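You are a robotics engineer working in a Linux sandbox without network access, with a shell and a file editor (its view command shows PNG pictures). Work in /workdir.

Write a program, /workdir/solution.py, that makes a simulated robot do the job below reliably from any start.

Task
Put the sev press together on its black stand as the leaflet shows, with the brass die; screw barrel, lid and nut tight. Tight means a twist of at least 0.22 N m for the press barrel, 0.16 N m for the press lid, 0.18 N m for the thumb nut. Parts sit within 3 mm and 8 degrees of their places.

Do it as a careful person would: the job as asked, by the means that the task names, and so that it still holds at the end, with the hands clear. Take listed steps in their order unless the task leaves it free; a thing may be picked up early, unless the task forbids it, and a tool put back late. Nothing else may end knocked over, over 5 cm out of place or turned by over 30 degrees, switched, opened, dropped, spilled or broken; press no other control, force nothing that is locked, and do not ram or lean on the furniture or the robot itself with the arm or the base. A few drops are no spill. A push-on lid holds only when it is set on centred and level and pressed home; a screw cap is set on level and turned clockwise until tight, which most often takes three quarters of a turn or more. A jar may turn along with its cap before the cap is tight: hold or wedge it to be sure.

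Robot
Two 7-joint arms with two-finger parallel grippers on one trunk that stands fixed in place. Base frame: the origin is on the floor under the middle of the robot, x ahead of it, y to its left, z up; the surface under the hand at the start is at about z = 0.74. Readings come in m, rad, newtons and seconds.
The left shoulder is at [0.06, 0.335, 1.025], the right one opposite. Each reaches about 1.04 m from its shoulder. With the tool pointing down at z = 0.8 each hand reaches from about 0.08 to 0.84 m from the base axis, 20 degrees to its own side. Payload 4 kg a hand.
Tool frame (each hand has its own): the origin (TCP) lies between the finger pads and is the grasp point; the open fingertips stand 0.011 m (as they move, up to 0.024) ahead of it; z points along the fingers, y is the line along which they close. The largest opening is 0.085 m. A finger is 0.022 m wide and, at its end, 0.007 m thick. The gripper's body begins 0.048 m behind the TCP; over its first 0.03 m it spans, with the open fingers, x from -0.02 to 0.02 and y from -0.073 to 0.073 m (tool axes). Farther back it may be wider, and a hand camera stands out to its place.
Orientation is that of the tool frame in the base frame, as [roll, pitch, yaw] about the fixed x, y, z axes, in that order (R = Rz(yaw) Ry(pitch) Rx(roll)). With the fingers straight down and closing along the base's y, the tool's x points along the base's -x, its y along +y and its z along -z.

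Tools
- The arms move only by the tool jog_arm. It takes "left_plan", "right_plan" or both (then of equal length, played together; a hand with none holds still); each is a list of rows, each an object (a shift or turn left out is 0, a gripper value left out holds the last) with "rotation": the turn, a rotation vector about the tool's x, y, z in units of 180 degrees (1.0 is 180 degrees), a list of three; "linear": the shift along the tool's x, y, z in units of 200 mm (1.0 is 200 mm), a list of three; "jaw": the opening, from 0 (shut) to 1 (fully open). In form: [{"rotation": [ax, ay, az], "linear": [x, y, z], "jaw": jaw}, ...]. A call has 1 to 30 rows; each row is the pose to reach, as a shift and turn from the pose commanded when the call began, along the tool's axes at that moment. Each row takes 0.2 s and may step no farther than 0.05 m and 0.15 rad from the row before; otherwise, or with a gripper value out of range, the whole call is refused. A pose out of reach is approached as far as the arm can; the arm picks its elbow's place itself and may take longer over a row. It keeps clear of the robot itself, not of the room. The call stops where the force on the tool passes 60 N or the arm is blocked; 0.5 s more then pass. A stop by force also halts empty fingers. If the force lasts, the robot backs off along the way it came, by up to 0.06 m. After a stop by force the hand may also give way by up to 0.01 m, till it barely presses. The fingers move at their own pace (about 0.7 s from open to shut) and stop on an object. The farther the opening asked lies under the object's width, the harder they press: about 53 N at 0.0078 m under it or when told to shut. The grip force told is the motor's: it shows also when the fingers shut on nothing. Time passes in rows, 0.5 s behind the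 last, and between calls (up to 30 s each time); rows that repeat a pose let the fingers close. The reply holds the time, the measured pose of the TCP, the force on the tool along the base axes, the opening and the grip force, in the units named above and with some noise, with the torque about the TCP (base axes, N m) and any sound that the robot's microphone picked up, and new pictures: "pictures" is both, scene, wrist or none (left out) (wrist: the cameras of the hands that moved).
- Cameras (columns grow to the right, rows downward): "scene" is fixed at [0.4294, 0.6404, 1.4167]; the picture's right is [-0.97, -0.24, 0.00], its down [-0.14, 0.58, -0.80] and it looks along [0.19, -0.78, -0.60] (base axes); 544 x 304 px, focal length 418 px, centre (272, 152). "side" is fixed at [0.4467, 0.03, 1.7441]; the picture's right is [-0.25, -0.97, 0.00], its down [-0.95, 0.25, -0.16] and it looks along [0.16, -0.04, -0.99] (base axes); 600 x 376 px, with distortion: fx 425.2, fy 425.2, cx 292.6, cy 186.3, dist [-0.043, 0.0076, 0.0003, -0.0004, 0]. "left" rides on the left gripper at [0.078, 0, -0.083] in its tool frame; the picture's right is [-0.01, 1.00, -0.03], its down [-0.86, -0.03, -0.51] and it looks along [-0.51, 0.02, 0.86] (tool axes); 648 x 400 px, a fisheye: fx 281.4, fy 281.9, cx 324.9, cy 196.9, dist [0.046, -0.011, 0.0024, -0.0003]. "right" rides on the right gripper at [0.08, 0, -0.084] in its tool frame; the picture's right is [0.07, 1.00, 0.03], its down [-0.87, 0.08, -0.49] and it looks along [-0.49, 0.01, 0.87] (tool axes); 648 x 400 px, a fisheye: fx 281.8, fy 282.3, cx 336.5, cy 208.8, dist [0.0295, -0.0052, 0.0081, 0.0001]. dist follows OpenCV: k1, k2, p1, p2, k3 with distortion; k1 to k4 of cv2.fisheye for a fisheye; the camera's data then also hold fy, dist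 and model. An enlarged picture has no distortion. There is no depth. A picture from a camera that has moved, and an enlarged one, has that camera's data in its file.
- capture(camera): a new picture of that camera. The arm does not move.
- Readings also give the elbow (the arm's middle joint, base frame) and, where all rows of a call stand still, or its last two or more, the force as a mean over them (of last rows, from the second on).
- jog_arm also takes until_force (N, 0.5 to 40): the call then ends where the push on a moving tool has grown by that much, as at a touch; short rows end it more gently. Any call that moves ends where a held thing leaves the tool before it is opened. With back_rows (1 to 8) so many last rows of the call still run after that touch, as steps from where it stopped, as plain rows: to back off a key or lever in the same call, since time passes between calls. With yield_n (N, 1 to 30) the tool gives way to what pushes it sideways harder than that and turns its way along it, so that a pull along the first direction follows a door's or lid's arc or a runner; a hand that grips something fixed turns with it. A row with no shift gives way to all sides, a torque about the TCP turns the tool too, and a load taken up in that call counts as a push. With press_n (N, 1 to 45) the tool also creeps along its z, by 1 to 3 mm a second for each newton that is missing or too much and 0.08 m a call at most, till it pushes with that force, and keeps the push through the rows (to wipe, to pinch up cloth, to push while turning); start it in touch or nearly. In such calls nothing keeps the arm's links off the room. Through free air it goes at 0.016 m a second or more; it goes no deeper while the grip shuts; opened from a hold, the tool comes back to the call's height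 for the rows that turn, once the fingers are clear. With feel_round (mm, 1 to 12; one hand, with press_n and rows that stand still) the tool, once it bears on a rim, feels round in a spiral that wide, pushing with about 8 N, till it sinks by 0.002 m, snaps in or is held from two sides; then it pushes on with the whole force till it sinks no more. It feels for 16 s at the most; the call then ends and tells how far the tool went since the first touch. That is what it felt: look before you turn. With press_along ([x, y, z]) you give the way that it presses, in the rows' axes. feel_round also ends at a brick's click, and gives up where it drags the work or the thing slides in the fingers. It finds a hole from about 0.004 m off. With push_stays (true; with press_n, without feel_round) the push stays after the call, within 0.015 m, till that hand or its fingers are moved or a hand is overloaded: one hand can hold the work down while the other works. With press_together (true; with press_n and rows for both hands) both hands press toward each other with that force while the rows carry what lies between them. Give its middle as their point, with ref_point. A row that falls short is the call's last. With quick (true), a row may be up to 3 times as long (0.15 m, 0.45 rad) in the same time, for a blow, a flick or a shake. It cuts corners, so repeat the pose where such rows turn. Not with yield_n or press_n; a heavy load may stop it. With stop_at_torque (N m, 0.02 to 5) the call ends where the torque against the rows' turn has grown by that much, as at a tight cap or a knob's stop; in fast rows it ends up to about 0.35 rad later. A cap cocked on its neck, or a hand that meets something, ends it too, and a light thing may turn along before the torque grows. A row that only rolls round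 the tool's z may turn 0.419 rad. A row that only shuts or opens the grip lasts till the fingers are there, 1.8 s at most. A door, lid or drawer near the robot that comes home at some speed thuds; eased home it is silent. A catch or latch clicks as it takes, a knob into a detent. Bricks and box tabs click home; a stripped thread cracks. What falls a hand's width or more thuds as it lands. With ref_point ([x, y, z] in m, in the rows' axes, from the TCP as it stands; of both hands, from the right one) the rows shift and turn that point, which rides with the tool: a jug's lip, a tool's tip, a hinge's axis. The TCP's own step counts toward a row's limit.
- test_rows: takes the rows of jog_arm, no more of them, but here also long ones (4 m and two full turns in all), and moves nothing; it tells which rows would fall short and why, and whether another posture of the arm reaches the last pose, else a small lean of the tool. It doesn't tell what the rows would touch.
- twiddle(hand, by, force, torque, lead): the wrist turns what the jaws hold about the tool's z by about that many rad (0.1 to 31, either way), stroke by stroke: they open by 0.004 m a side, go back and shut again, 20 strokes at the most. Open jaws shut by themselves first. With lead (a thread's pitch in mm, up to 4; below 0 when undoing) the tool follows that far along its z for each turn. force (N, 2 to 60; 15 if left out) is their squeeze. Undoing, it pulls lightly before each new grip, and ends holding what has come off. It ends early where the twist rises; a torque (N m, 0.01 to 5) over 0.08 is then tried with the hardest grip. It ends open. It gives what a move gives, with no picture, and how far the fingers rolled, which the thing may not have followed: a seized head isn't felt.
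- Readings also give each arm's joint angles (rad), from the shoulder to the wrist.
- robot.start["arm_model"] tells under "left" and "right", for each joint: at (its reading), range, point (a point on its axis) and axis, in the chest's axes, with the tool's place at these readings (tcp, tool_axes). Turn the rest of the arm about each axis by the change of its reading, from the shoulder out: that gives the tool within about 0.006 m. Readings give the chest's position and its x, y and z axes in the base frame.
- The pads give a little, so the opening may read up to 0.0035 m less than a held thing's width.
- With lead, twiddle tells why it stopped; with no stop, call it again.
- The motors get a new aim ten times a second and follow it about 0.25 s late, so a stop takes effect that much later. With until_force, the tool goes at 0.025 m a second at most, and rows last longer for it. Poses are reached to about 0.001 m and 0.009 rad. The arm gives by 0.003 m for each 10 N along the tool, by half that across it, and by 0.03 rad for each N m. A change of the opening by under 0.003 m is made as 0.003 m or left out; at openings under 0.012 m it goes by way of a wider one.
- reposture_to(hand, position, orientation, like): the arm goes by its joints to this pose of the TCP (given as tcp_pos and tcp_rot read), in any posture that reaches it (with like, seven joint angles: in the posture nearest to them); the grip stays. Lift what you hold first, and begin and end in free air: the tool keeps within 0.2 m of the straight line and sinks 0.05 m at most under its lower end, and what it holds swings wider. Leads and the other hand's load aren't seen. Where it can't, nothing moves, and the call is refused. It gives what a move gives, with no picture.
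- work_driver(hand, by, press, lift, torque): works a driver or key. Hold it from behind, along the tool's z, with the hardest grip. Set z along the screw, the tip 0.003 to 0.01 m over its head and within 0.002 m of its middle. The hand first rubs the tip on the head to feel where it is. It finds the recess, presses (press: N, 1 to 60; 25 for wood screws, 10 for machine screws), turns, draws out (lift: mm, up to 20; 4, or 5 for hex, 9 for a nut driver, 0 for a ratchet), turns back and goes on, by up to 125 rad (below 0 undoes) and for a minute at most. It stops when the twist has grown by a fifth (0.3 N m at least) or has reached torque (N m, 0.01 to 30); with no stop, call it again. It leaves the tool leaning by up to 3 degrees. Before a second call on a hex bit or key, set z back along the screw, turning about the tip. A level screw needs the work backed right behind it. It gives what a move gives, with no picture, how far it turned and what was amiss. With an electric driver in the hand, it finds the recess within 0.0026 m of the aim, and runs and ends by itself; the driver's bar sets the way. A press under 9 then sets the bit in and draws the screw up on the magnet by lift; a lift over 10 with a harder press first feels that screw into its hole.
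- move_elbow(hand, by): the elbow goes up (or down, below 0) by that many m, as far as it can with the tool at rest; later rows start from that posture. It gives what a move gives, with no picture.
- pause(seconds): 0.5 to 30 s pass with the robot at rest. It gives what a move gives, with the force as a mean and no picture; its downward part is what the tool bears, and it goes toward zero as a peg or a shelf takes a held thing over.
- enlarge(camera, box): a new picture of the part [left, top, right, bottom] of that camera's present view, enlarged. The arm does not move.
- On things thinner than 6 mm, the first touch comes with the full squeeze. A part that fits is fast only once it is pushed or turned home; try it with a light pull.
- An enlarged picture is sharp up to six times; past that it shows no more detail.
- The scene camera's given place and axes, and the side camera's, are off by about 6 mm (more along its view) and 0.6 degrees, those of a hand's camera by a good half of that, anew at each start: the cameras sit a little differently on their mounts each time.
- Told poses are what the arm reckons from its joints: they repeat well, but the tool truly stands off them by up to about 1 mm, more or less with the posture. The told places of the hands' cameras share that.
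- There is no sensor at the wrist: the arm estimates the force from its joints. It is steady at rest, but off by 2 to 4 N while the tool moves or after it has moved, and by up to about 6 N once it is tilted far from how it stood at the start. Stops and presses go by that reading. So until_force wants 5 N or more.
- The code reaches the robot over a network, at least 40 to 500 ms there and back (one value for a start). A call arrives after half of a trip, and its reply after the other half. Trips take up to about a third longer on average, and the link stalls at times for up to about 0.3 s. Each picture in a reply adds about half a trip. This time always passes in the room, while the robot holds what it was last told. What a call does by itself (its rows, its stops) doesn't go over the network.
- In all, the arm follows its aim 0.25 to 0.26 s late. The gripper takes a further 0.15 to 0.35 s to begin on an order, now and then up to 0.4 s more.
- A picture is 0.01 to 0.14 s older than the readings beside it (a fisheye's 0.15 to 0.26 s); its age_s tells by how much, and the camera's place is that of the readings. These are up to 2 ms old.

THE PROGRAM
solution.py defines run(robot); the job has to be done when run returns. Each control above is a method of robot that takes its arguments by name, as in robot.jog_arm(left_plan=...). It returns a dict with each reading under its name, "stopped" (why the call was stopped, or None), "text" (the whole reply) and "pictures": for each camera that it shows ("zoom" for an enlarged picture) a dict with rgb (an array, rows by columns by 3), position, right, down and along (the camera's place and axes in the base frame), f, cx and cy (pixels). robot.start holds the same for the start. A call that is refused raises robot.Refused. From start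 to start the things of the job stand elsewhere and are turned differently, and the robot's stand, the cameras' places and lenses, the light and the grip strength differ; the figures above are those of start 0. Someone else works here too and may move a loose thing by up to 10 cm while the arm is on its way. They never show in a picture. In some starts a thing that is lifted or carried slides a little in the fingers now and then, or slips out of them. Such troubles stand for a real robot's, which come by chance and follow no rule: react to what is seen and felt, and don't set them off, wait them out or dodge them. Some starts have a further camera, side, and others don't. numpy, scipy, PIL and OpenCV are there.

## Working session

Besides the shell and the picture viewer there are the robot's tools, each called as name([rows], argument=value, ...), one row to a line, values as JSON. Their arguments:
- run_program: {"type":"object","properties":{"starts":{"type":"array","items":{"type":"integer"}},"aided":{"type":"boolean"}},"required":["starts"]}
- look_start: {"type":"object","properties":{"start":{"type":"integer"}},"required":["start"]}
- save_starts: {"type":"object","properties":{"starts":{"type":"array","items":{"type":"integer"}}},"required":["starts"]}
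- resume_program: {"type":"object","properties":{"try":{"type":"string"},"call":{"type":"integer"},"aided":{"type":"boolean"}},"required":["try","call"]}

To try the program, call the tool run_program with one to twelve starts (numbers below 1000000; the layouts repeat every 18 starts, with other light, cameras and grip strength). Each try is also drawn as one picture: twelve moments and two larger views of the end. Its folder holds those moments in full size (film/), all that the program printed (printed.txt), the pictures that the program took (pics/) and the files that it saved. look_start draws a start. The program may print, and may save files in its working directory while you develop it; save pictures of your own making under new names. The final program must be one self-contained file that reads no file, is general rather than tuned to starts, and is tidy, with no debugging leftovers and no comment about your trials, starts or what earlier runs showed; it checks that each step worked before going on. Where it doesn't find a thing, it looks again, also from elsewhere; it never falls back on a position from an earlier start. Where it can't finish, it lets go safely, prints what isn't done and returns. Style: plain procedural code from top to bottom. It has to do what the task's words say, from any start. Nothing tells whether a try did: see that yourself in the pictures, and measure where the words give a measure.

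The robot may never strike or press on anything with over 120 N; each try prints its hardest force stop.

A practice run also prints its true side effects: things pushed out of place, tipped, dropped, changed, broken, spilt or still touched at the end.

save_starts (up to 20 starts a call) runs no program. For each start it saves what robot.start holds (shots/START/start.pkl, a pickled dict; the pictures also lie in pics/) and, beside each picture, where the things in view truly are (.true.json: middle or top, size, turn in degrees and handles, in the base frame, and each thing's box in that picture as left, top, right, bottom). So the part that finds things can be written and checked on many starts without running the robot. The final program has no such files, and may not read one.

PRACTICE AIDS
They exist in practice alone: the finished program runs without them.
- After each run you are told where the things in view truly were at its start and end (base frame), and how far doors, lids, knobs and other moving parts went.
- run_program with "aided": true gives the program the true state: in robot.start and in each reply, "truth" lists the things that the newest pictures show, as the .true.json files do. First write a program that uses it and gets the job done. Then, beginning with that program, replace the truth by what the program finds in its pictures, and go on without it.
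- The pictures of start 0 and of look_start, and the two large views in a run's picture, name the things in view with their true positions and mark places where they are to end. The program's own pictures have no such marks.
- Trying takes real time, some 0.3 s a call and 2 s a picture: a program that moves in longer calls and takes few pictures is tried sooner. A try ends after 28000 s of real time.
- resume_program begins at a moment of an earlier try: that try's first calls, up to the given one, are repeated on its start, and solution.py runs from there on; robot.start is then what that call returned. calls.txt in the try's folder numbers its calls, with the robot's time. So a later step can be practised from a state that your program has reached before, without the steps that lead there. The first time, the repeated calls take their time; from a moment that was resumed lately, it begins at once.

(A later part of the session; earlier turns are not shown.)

```bash
cd /workdir && cat src/f_parts.py src/g_plan.py
```

```text
# ---------------------------------------------------------------- finding the parts

def brass(view):
    _, red, yellow = cv2.split(view.colour)
    return ramp(yellow - abs(red), 0.03, 0.2)


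def reddish(view):
    _, red, yellow = cv2.split(view.colour)
    return ramp(red - 0.6 * abs(yellow), 0.04, 0.14)


def grey(view):
    light, red, yellow = cv2.split(view.colour)
    return ramp(light, -0.8, -0.5) * ramp(np.hypot(red, np.maximum(yellow, -0.5 * yellow)), 0.22, 0.11)


def plain(view):
    return grey(view) * ramp(view.colour[..., 0], -0.6, -0.3) * (1 - view.bare)


# For each part: its colour, and the ways it may rest, the usual one first. Such a stance is the
# tilt about the part's y, the height of its middle, and its size seen from above along x and y.
ON_REST = (0, 0.015, 0.024, 0.024)
LOOKS = {
    "die": (brass, [(0, 0.0055, 0.045, 0.045), (np.pi, 0.0055, 0.045, 0.045), (QUARTER, 0.0225, 0.014, 0.045)]),
    "ring": (reddish, [(0, 0.004, 0.056, 0.056)]),
    "barrel": (plain, [(1.625, 0.0283, 0.125, 0.056), (0, 0.0595, 0.062, 0.062)]),
    "plunger": (plain, [(0, 0.078, 0.044, 0.044), (1.69, 0.0133, 0.16, 0.018)]),
    "lid": (brass, [(0, 0.009, 0.059, 0.059), (np.pi, 0.009, 0.059, 0.059), (QUARTER, 0.0294, 0.02, 0.059)]),
    "buffer": (black, [(0, 0.007, 0.026, 0.026), (QUARTER, 0.0129, 0.016, 0.026)]),
    "handle": (reddish, [(0, 0.009, 0.024, 0.122), (QUARTER, 0.011, 0.02, 0.122)]),
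    "washer": (grey, [ON_REST, (0, 0.001, 0.024, 0.024)]),
    "nut": (brass, [(0, 0.006, 0.028, 0.028), (QUARTER, 0.0137, 0.014, 0.028)]),
}
ALL_ROUND = np.linspace(0, 2 * np.pi, 29, endpoint=False)
HALF_ROUND = np.arange(0, np.pi, 0.03)


def middle_of(part):
    return part.place + part.turn[:, 2] * height_of(part.name) / 2


def span_of(name):
    return max(LOOKS[name][1][0][2:])


def twist_of(turn):
    return np.arctan2(-turn[0, 1], turn[1, 1])


def off_part(part):
    return outside(GRID - middle_of(part), part.stance[2:], twist_of(part.turn))


def on_rest(part):
    return part.stance == ON_REST


def colour_share(views, part):
    """How much of a part's outline has the colour that it should have."""
    shares = []
    for view in views:
        pixels = outline_in(view, part.name, part.place, part.turn)[1]
        millimetre = view.lens["f"] / np.linalg.norm(part.place - view.eye) / 1000
        rating = cv2.dilate(LOOKS[part.name][0](view), disc(max(0.7 * millimetre, 1.5)))
        shares.append(read_at(rating, pixels[None]).mean() if len(pixels) else 0)
    return np.mean(shares)


def leaning_stances(name):
    """The ways a part may lie when it is propped on something."""
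    long = height_of(name) > 0.1
    last = max(QUARTER, *(stance[0] for stance in LOOKS[name][1]))
    for tilt in np.arange(1, 2.2, 0.1) if long else np.arange(0.1, last, 0.22):
        points = (body_points(name) - UP * height_of(name) / 2) @ tilted(tilt).T
        yield (tilt, 0.002 - points[:, 2].min(), *np.ptp(points[:, :2], axis=0))


def floor_under(point):
    return np.r_[point[:2], S.table + 0.008 * (off_plate(point) < 0)]


def fit_stance(views, name, stance, spot, twists, seeds=3, reach=0.013):
    """Fits a part that rests on a spot or near it."""
    turn = tilted(stance[0])
    askew = 0.06 if off_plate(spot) < max(stance[2:]) / 2 or stance not in LOOKS[name][1] else 0.003
    part = locate(views, name, spot + UP * stance[1] - turn[:, 2] * height_of(name) / 2, turn, reach,
                  [0.004, 0.004, 0.0007 + 0.04 * askew, askew, askew, 0.05], twists if stance[2] != stance[3] else [0], seeds=seeds)
    part.stance, part.floor = stance, spot[2]
    return part


def both_ways(twist, count, step):
    """Some twists round a given one and round its opposite."""
    return np.add.outer([twist, twist + np.pi], (np.arange(count) - count // 2) * step).ravel()


def rims(views, radius, height):
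    """A map of how well a circle shows at some height, in the two views that show it best."""
    x, y = PATCH[..., 0], PATCH[..., 1]
    band = abs(np.hypot(x, y) - radius) < 0.6 * CELL
    circle, maps = band / band.sum() * np.exp(2j * np.arctan2(y, x)), []
    for view in views:
        pixels = fine(project(view, COARSE + UP * (S.table + height)))
        along_x, along_y = np.gradient(read_at(view.colour, pixels)[..., 0])
        edges = (along_x + 1j * along_y) ** 2
        edges *= read_at(view.clear, pixels) / (abs(edges) + (4 * view.grain) ** 2)
        maps.append(cv2.dilate(cv2.filter2D(edges.real, -1, circle.real) + cv2.filter2D(edges.imag, -1, circle.imag), None))
    return cv2.GaussianBlur(np.sort(maps, 0)[-2:].mean(0), (0, 0), 0.7)


def blobs(seen, size, twist):
    """A map of how well a patch of some size stands out from what is round it."""
    off = outside(PATCH, size, twist)
    body, surround = off < 0, abs(off - 0.007) < 0.004
    return cv2.filter2D(seen, -1, body / body.sum() - surround / surround.sum())


def candidates(views, name, stance):
    """Things that may be this part in this stance."""
    colour, (_, height, *size) = LOOKS[name][0], stance
    taken = (S.heights > 0).astype(np.uint8)
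    large = cv2.morphologyEx(taken * (off_plate(GRID) > 0), cv2.MORPH_OPEN, np.ones((85, 85)))
    twists = np.arange(0, np.pi, 0.1) if size[0] != size[1] else [0]
    if name == "washer":   # bare steel may be just as grey as the table
        ratings = [rims(views, size[0] / 2, height)]
    else:
        seen = from_above(views, colour, height if height < 0.07 else 0.01) * (taken > large)
        ratings = [blobs(seen, size, twist) for twist in twists]
    found = []
    count = (4 if len(twists) > 1 else 7) * (2 if colour in (plain, grey) else 1)
    handy = outside(GRID - [S.stand[0] - 0.06, S.stand[1], 0], (0.72, 1.0), 0, 0.1) < 0
    for spot in peaks(np.max(ratings, 0) * (handy > cv2.dilate(large, disc(6))), 0.025, count):
        row, column = np.round((spot[:2] - CORNER) / CELL).astype(int)
        twist = twists[np.argmax([rating[row, column] for rating in ratings])]
        near = steepest(views, spot, 4)
        if near and all(apart(spot, decoy) > 0.012 for decoy in S.decoys[name]):
            part = fit_stance(near, name, stance, floor_under(spot), both_ways(twist, 5, 0.07), 3, max(0.013, max(size) / 4))
            part.merit = part.score * ramp(colour_share(near, part), 0.4, 0.9)
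            found += [part] * int(part.merit > 0.08)
    return sorted(found, key=lambda part: -part.merit)


def blocks_over(floor):
    return [block for block in press_blocks(S.built).values() if block.top > floor - S.table + 0.01]


def blank_blocks(views, blocks):
    for block in blocks:
        patch = block.centre + PATCH[outside(PATCH, *block.shape) < 0.0015]
        for view in views:
            blank(view, np.vstack([patch + UP * max(block.bottom, 0.025), patch + UP * block.top]))
    return views


def look_round(shift):
    """Surveys the table anew, with the tall parts that still lie on it."""
    views = blank_blocks(survey(shift), blocks_over(S.table))
    S.heights = carve(views)
    S.walls = GRID[0, (S.heights == 0).sum(0) > 20, 1][[0, -1]]
    S.lying = {name: part for name in ("barrel", "plunger") if name not in S.built
               for part in candidates(views, name, LOOKS[name][1][0])[:1]}
    map_room(S.built)
    return views


def hidden_share(point, eye, blocks):
    """How much of what lies round a point is hidden from an eye by some blocks."""
    rays = point + level_shifts(0.015, 0.0075)[:, None] + np.linspace(0.02, 0.8, 50)[:, None] * (eye - point)
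    heights, hidden = rays[..., 2] - S.table, np.zeros(len(rays), bool)
    for block in blocks:
        hidden |= ((outside(rays - block.centre, *block.shape) < 0) & (block.bottom < heights) & (heights < block.top)).any(1)
    return hidden.mean()


def look_closely(hand, point, radius, distance, blocks=()):
    """Two enlarged pictures of a point, from above and at a slant, or from lower down where blocks are in the way."""
    views, points = [], hand_points(FULL_GAP)
    steep = [(0, 0, 0.5), (0, 0, 0.3), (0, 0, 0.1)]
    slanted = [(-0.5, 0, 0.7), (-0.4, 0, 0.45), (0, 0.45, 0.5), (0, -0.45, 0.5), (0.2, 0.4, 0.15), (0.2, -0.4, 0.15)]
    low = [viewpoint(hand, point + spin(heading) @ [ahead, 0, height], heading, lean)
           for ahead, height, lean in ((-0.16, 0.24, 0.7), (-0.22, 0.2, 0.9))
           for heading in bearing(hand, point) + np.array([0, 0.5, -0.5, 1, -1, 1.5, -1.5, 2, -2])]
    for choices in (steep, slanted):
        poses = [viewpoint(hand, point + spin(heading) @ [ahead, aside, 1] * distance, heading, lean)
                 for heading in bearing(hand, point) + SIDE[hand] * np.array([0, 0.7]) for ahead, aside, lean in choices] + low
        costs = []
        for rank, pose in enumerate(poses):
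            eye = placed(pose, camera_on(hand))
            costs.append(0.05 * rank + min(strain(hand, pose), 6) + min(crowding(clearance(pose, points) - 0.01), 50)
                         + 8 * hidden_share(point, eye, blocks)
                         + 20 * any(np.linalg.norm(eye - view.eye) < 0.25 * distance for view in views))
        best = [poses[rank] for rank in np.argsort(costs)[:12] if costs[rank] < min(costs) + 10]
        travel(hand, next((pose for pose in best if can_follow(hand, route(hand, pose_of(hand), pose, points))), best[0]), FULL_GAP)
        views.append(close_view(hand, point, radius))
    return blank_blocks(views, blocks)


def look_at_spot(spot, radius):
    """Two close views of a spot where a part may rest."""
    hand = "left" if spot[1] > 0 else "right"
    park(OTHER[hand])
    height = 0.42 if apart(spot, S.stand) < 0.2 and S.built else 0.34
    return look_closely(hand, spot + UP * 0.01, radius, S.table + height - spot[2] - 0.01, blocks_over(spot[2]))


def inspect(guess):
    """Looks closely at what may be a part. Returns the part in the stance that fits best."""
    name, spot, twist = guess.name, np.r_[middle_of(guess)[:2], guess.floor], twist_of(guess.turn)
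    views = look_at_spot(spot, max(*guess.stance[2:], height_of(name)) / 2 + 0.025)

    def fitted(stance, twists, seeds):
        fit = fit_stance(views, name, stance, spot, twists, seeds)
        if span_of(name) < 0.05:   # other things have the same outline as the small parts
            fit.score *= ramp(colour_share(views, fit), 0.15, 0.4)
        return fit

    def worth(fit):
        return (fit.score - 0.3) * sum(len(outline_in(view, name, fit.place, fit.turn)[0]) for view in views)

    fits = [fitted(stance, both_ways(twist, 9, 0.03) if stance == guess.stance else ALL_ROUND, 3) for stance in LOOKS[name][1]]
    part = max(fits, key=worth)
    if on_rest(part):
        rest = locate(views, "rest", part.place - UP * 0.014, LEVEL, 0.006, LOOSE, HALF_ROUND)
        part.turn, part.score = rest.turn, min(part.score, rest.score + 0.35)
        note("rest", rest.score)
    note("inspect", name, np.array([fit.score for fit in fits]), part.stance[0], middle_of(part), twist_of(part.turn), colour_share(views, part))
    if part.score < PARTS[name].sure:
        twists = both_ways(twist, 11, 0.05) if max(guess.stance[2:]) > 0.1 else ALL_ROUND
        part = max([part] + [fitted(stance, twists, 2) for stance in leaning_stances(name)], key=worth)
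        note("leaning", part.score, np.arccos(part.turn[2, 2]), middle_of(part))
    return part


def on_block(name, block):
    """What looks most like a part that has fallen on a block of the stand or the press."""
    top, offsets = block.centre + UP * block.top, level_shifts(0.08, 0.018)
    views = look_at_spot(top, max(block.shape[0]) / 2 + 0.025)
    fits = [fit_stance(views, name, stance, top + offset, ALL_ROUND, 1)
            for offset in offsets[outside(offsets, *block.shape) < 0.005] for stance in LOOKS[name][1] if stance != ON_REST]
    return max(fits, key=lambda fit: fit.score)


def guesses(name, views, usual):
    """Things that may be a part, the likeliest first. The wider searches are made only once they are needed."""
    yield from usual[:1]
    others = usual + [part for stance in LOOKS[name][1][1:] for part in candidates(views, name, stance)]
    others.sort(key=lambda part: -part.merit)
    yield from others[:3]
    for key, block in press_blocks(S.built).items():
        if key in ("front", "back", "bridge", "lid", "handle") and height_of(name) < 0.1:
            yield on_block(name, block)
    yield from others[3:8]


def find(name):
    for shift in SURVEY_SHIFTS:
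        views = look_round(shift)
        usual, tried = candidates(views, name, LOOKS[name][1][0]), []
        usual.sort(key=lambda part: name == "nut" and apart(part.place, S.nut) > 0.012)
        for guess in guesses(name, views, usual):
            note("guess", name, guess.stance[0], middle_of(guess), guess.score)
            if any(np.linalg.norm(middle_of(guess) - middle) < 0.012 for middle in tried):
                continue
            tried.append(middle_of(guess))
            part = inspect(guess)
            if part.score > PARTS[name].sure:
                S.decoys[name] += [middle_of(other) for other in usual if apart(other.place, part.place) > 0.12]
                return part
    raise Lost(f"the {name} is nowhere to be seen")


# ---------------------------------------------------------------- choosing grips

def kind_of(width, squeeze, corner, entry, rest, home, pitch, lean, sure, guide):
    sizes = dict(width=width, squeeze=squeeze, corner=corner, entry=entry, rest=rest, home=home, pitch=pitch)
    return SimpleNamespace(**{key: value / 1000 for key, value in sizes.items()}, lean=lean, sure=sure, guide=guide)


# In the leaflet's order. In mm: the width in the grip, the squeeze, the height of the pads' lowest
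# corner over the part's foot; the foot's height over the table where the part meets the press, where
# it comes to rest and where it is home; the thread's pitch. Then the best lean, the score of a fit
# that can be trusted, and the thing by which the part is aimed.
PARTS = {
    "die": kind_of(45, 3.5, 4.5, 82, 79, 79, 0, 0.3, 0.55, "neck"),
    "ring": kind_of(6, 3.5, 3, 90, 82, 82, 0, 0, 0.6, "die"),
    "barrel": kind_of(51, 8, 80, 90, 78, 71, 3, 0.45, 0.4, None),
    "plunger": kind_of(12, 7, 106, 190, 90, 90, 0, 0.55, 0.45, "barrel"),
    "lid": kind_of(59, 6, 3, 246, 185, 178, 3, 0.55, 0.55, "stud"),
    "buffer": kind_of(25.6, 2.5, 2, 246, 196, 196, 0, 0.45, 0.58, "stud"),
    "handle": kind_of(22, 6, 2.5, 246, 215, 215, 0, 0.6, 0.55, "stud"),
    "washer": kind_of(24, 4, -5, 246, 233, 233, 0, 0.45, 0.7, "stud"),
    "nut": kind_of(28, 6, 3, 246, 242.5, 235, 1.25, 0.5, 0.48, "stud"),
}
OFF_CENTRE = {"ring": 0.0237}   # the soft ring is held by its wall
LET_FALL = {"ring": 0.005, "washer": 0.006}   # the fingers keep these from going all the way down
EITHER_WAY_UP = ("ring", "buffer", "handle", "washer", "nut")
OFF_BEARING = np.arange(-2.4, 2.41, 0.2)
HOVER = 0.03
NUDGES = [toward(2.4 * k) * (0.001 + 0.00015 * k) for k in range(9)]


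def open_gap(name):
    return PARTS[name].width + (0.018 if name in ("ring", "barrel", "plunger") else 0.01)


def stands(part):
    return part.turn[2, 2] > 0.7


def lies_well(part):
    return part.stance in LOOKS[part.name][1] and part.floor == S.table


def pads_on(point, floor, width, heading, lean, roll=0.0):
    """The pose with the pads on a point, or as far above it as keeps them over a floor."""
    turn = axes(heading, lean, roll)
    lowest = point[2] - abs(turn[2]) @ [0.011, width / 2 + 0.016, 0.012]
    return np.r_[point - turn[:, 2] * (tip(width) - 0.012) + UP * max(floor - lowest, 0), heading, lean, roll]


def by_corners(pose):
    """Shifts a pose so that the pads' lowest corners come to what was under their middles."""
    ahead = 0.011 * np.cos(pose[4]) * np.clip(pose[4] / 0.15, -1, 1) - 0.012 * np.sin(pose[4])
    return shifted(pose, 0.8 * ahead * toward(pose[3]))


def is_thin(part):
    return part.name == "washer" and not on_rest(part)


def grasp_pose(part, *angles):
    kind = PARTS[part.name]
    if is_thin(part):
        return by_corners(pads_on(part.place, part.floor, kind.width, *angles))
    if stands(part):
        point = part.place + part.turn[:, 2] * kind.corner - axes(*angles)[:, 1] * OFF_CENTRE.get(part.name, 0)
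        return pads_on(point, point[2], kind.width, *angles)
    point = part.place + part.turn[:, 2] * max(kind.corner, height_of(part.name) / 2)
    return pads_on(point, middle_of(part)[2] - part.stance[1] + 0.002, kind.width, *angles)


def points_of(part):
    return part.place + body_points(part.name) @ part.turn.T


def hold_of(part, place, turn):
    """How a part lies in a hand, in the tool's frame, and the lean at which it stands upright."""
    axis = turn.T @ part.turn[:, 2]
    return SimpleNamespace(name=part.name, middle=turn.T @ (middle_of(part) - place), points=(points_of(part) - place) @ turn,
                           axis=axis, lean=np.arctan2(axis[0], -axis[2]), gap=open_gap(part.name))


def load_at(hold, place, turn):
    """The foot and axes of a held part."""
    own = turn @ axes(-QUARTER, hold.lean).T
    return place + turn @ hold.middle - own[:, 2] * height_of(hold.name) / 2, own


def pose_with(hold, middle, *angles):
    """The pose that brings a held part's middle to a place."""
    return np.r_[middle - axes(*angles) @ hold.middle, angles]


def upright_at(hold, foot, heading):
    return pose_with(hold, foot + UP * height_of(hold.name) / 2, heading, hold.lean, 0)


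def crowding(room):
    return np.inf if room < 0.002 else 5000 * max(0.02 - room, 0) ** 2


def table_cost(hand, pose, points, floor=0.0):
    """How poor a pose close to the table is. What is no higher than a floor does not count as in the way."""
    cost, where = strain(hand, shifted(pose, UP * HOVER)), placed(pose, points)
    if cost == np.inf or where[points[:, 2] < -0.012, 2].min() < max(S.table + 0.006, floor + 0.003):
        return np.inf
    where[:, 2] = np.maximum(where[:, 2], floor + 0.01)
    cost += sum(2 * np.exp(-6 * np.sum((pose - other)[3:] ** 2)) for other in S.tried if apart(pose, other) < 0.015)
    return cost + crowding(room_at(where)) + abs(pose[1] - S.shoulder[hand][1])


def grasps(part):
    """All ways to take a part from where it lies, as (cost, hand, pose)."""
    points, twist, found = hand_points(open_gap(part.name)), twist_of(part.turn), []
    for hand in HANDS:
        headings, rolls = bearing(hand, part.place) + OFF_BEARING, [0]
        if part.name == "handle":
            headings = [twist - QUARTER, twist + QUARTER]
        elif abs(part.turn[2, 2]) < 0.7:
            headings, rolls = [twist, twist + np.pi], [0, -0.25, 0.25, -0.5, 0.5] if part.name == "barrel" else [0]
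        elif on_rest(part):
            headings = headings[abs(np.sin(headings - twist)) < 0.45]
        for heading in headings:
            for lean in np.arange(-0.8, 1.06, 0.1):
                for roll in rolls:
                    pose = grasp_pose(part, outward(hand, part.place, heading), lean, roll)
                    cost = table_cost(hand, pose, points) + 2 * abs(roll)
                    if part.name == "washer":
                        cost += 2 * np.sin(heading - twist) ** 2 if on_rest(part) else 6 * abs(lean - 0.6)
                    found += [(cost, hand, pose)] * int(cost < np.inf)
    return sorted(found, key=lambda grasp: grasp[0])


def ends_on_press(hand, hold):
    """Poses with a held part over the press, as (cost, pose)."""
    kind, points = PARTS[hold.name], hand_points(open_gap(hold.name))
    if not (abs(hold.lean) < 1.7 if hold.name == "barrel" else -0.01 < hold.lean < 0.8):
        return []
    ends = []
    for heading in bearing(hand, S.stand) + OFF_BEARING:
        high, low = (upright_at(hold, S.axis[hand] + UP * height, heading) for height in (kind.entry + HOVER, kind.rest))
        cost = max(strain(hand, high), strain(hand, low)) + (1.5 if kind.lean else 8) * abs(abs(hold.lean) - kind.lean)
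        if hold.name == "handle":
            cost += strain(hand, swung(low, S.axis[hand], -SIDE[hand] * 1.8))
        if cost < np.inf:
            ends.append((cost + crowding(clearance(low, points[points[:, 2] < -0.07])), high))
    return ends


def ends_on_table(hand, hold):
    """Poses with a held part on a free spot of the table, as nearly in its usual stance as may be, as (cost, pose)."""
    handy = np.linalg.norm(GRID[..., :2] - [S.stand[0] - 0.2, SIDE[hand] * 0.12], axis=2)
    spot = GRID.reshape(-1, 3)[np.argmax(np.minimum(S.room[..., 0], 0.12) - 0.25 * handy - (S.heights > 0))]
    points, usual = hand_points(hold.gap), LOOKS[hold.name][1][0][0]
    leans = np.r_[-0.8:1.2:0.19, np.clip(wrap(hold.lean + np.array([usual, -usual])), -0.8, 1.1)]
    choices, ends = [], []
    for lean in np.unique(leans.round(3)):
        for roll in (0, 1, -1) if abs(hold.axis[1]) > 0.7 else [0]:
            upright = axes(0, lean, roll)[2] @ hold.axis
            tilt = np.arccos(np.clip(abs(upright) if hold.name in EITHER_WAY_UP else upright, -1, 1))
            choices.append((abs(tilt - usual) + 0.01 * abs(lean), lean, roll))
    for amiss, lean, roll in sorted(choices)[:5]:
        up = axes(0, lean, roll)[2]
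        lowest = min((hold.points @ up).min(), (points[points[:, 2] > -0.07] @ up).min() - 0.007)
        for heading in bearing(hand, spot) + OFF_BEARING[::2]:
            pose = pose_with(hold, spot + UP * (S.table + up @ hold.middle - lowest), heading, lean, roll)
            ends.append((6 * amiss + table_cost(hand, pose, points) + bool(usual) * abs(np.cos(heading)), pose))
    return ends


def two_best(ends):
    """The cheapest of some ends, and the cheapest with quite another heading."""
    ends = sorted((end for end in ends if end[0] < np.inf), key=lambda end: end[0])
    return ends[:1] + [end for end in ends if abs(end[1][3] - ends[0][1][3]) > 0.7][:1]


def can_pass(hand, start, onward, points):
    """Tells whether an arm can go to a pose and on along a way, from where it is or else from its rest."""
    def passes():
        there = route(hand, pose_of(hand), start, points)
        return can_follow(hand, there) and can_follow(hand, there + onward)

    park(OTHER[hand])
    if not at_rest(hand):
        if passes():
            return True
        park(hand, afresh=True)
    return passes()


def plan(part, onto_press):
    """The best way to take a part and bring it onto the press or to a free spot: hand, grasp and end pose."""
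    map_room(S.built, part)
    options, ends, failed = [], {}, []
    for cost, hand, pose in grasps(part):
        hold = hold_of(part, pose[:3], axes(*pose[3:]))
        key = hand, round(hold.lean, 1) if abs(hold.axis[1]) < 0.7 else np.sign(hold.axis[1])
        if key not in ends:
            ends[key] = two_best((ends_on_press if onto_press else ends_on_table)(hand, hold))
        options += [(cost + more, hand, pose, hold, end) for more, end in ends[key]]
    points = hand_points(open_gap(part.name))
    for cost, hand, pose, hold, end in sorted(options, key=lambda option: option[0]):
        key = np.r_[SIDE[hand], pose[3:], end[3]]
        if len(failed) < 30 and all(abs(key - other).max() > 0.23 for other in failed):
            onward = route(hand, pose, end, np.vstack([points, hold.points]))
            room = min(clearance(passed, points) for passed in onward)
            note("plan", part.name, onto_press, hand, cost, pose, end, room)
            if room >= 0.002 and can_pass(hand, pose, onward, points):
                return hand, pose, end
            failed.append(key)
    return None


def rough_grasps(part):
    """Ways to pinch a part just as it lies, coming along the fingers' own line, as (cost, hand, start, pose, width)."""
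    point, found = middle_of(part), []
    floor = max(part.floor, points_of(part)[:, 2].min())
    map_room(S.built, part, hollow=True)
    for hand in HANDS:
        for heading in outward(hand, point, twist_of(part.turn) + np.arange(24) * np.pi / 12):
            width = np.ptp(points_of(part) @ toward(heading + QUARTER))
            points = hand_points(width + 0.012)
            for lean in np.arange(-0.2, 1.25, 0.2) if width < 0.07 else []:
                pose = pads_on(point, floor + 0.001, width, heading, lean)
                pose, cost = (by_corners(pose), 4 * abs(lean - 0.6)) if is_thin(part) else (pose, 0.3 * abs(lean))
                way = [shifted(pose, -axes(heading, lean)[:, 2] * back) for back in (0.09, 0.06, 0.04, 0.02, 0)]
                cost += max(table_cost(hand, passed, points, floor) for passed in way) + 30 * width
                found += [(cost, hand, way[0], pose, width)] * int(cost < np.inf)
    map_room(S.built)
    return sorted(found, key=lambda grasp: grasp[0])
```

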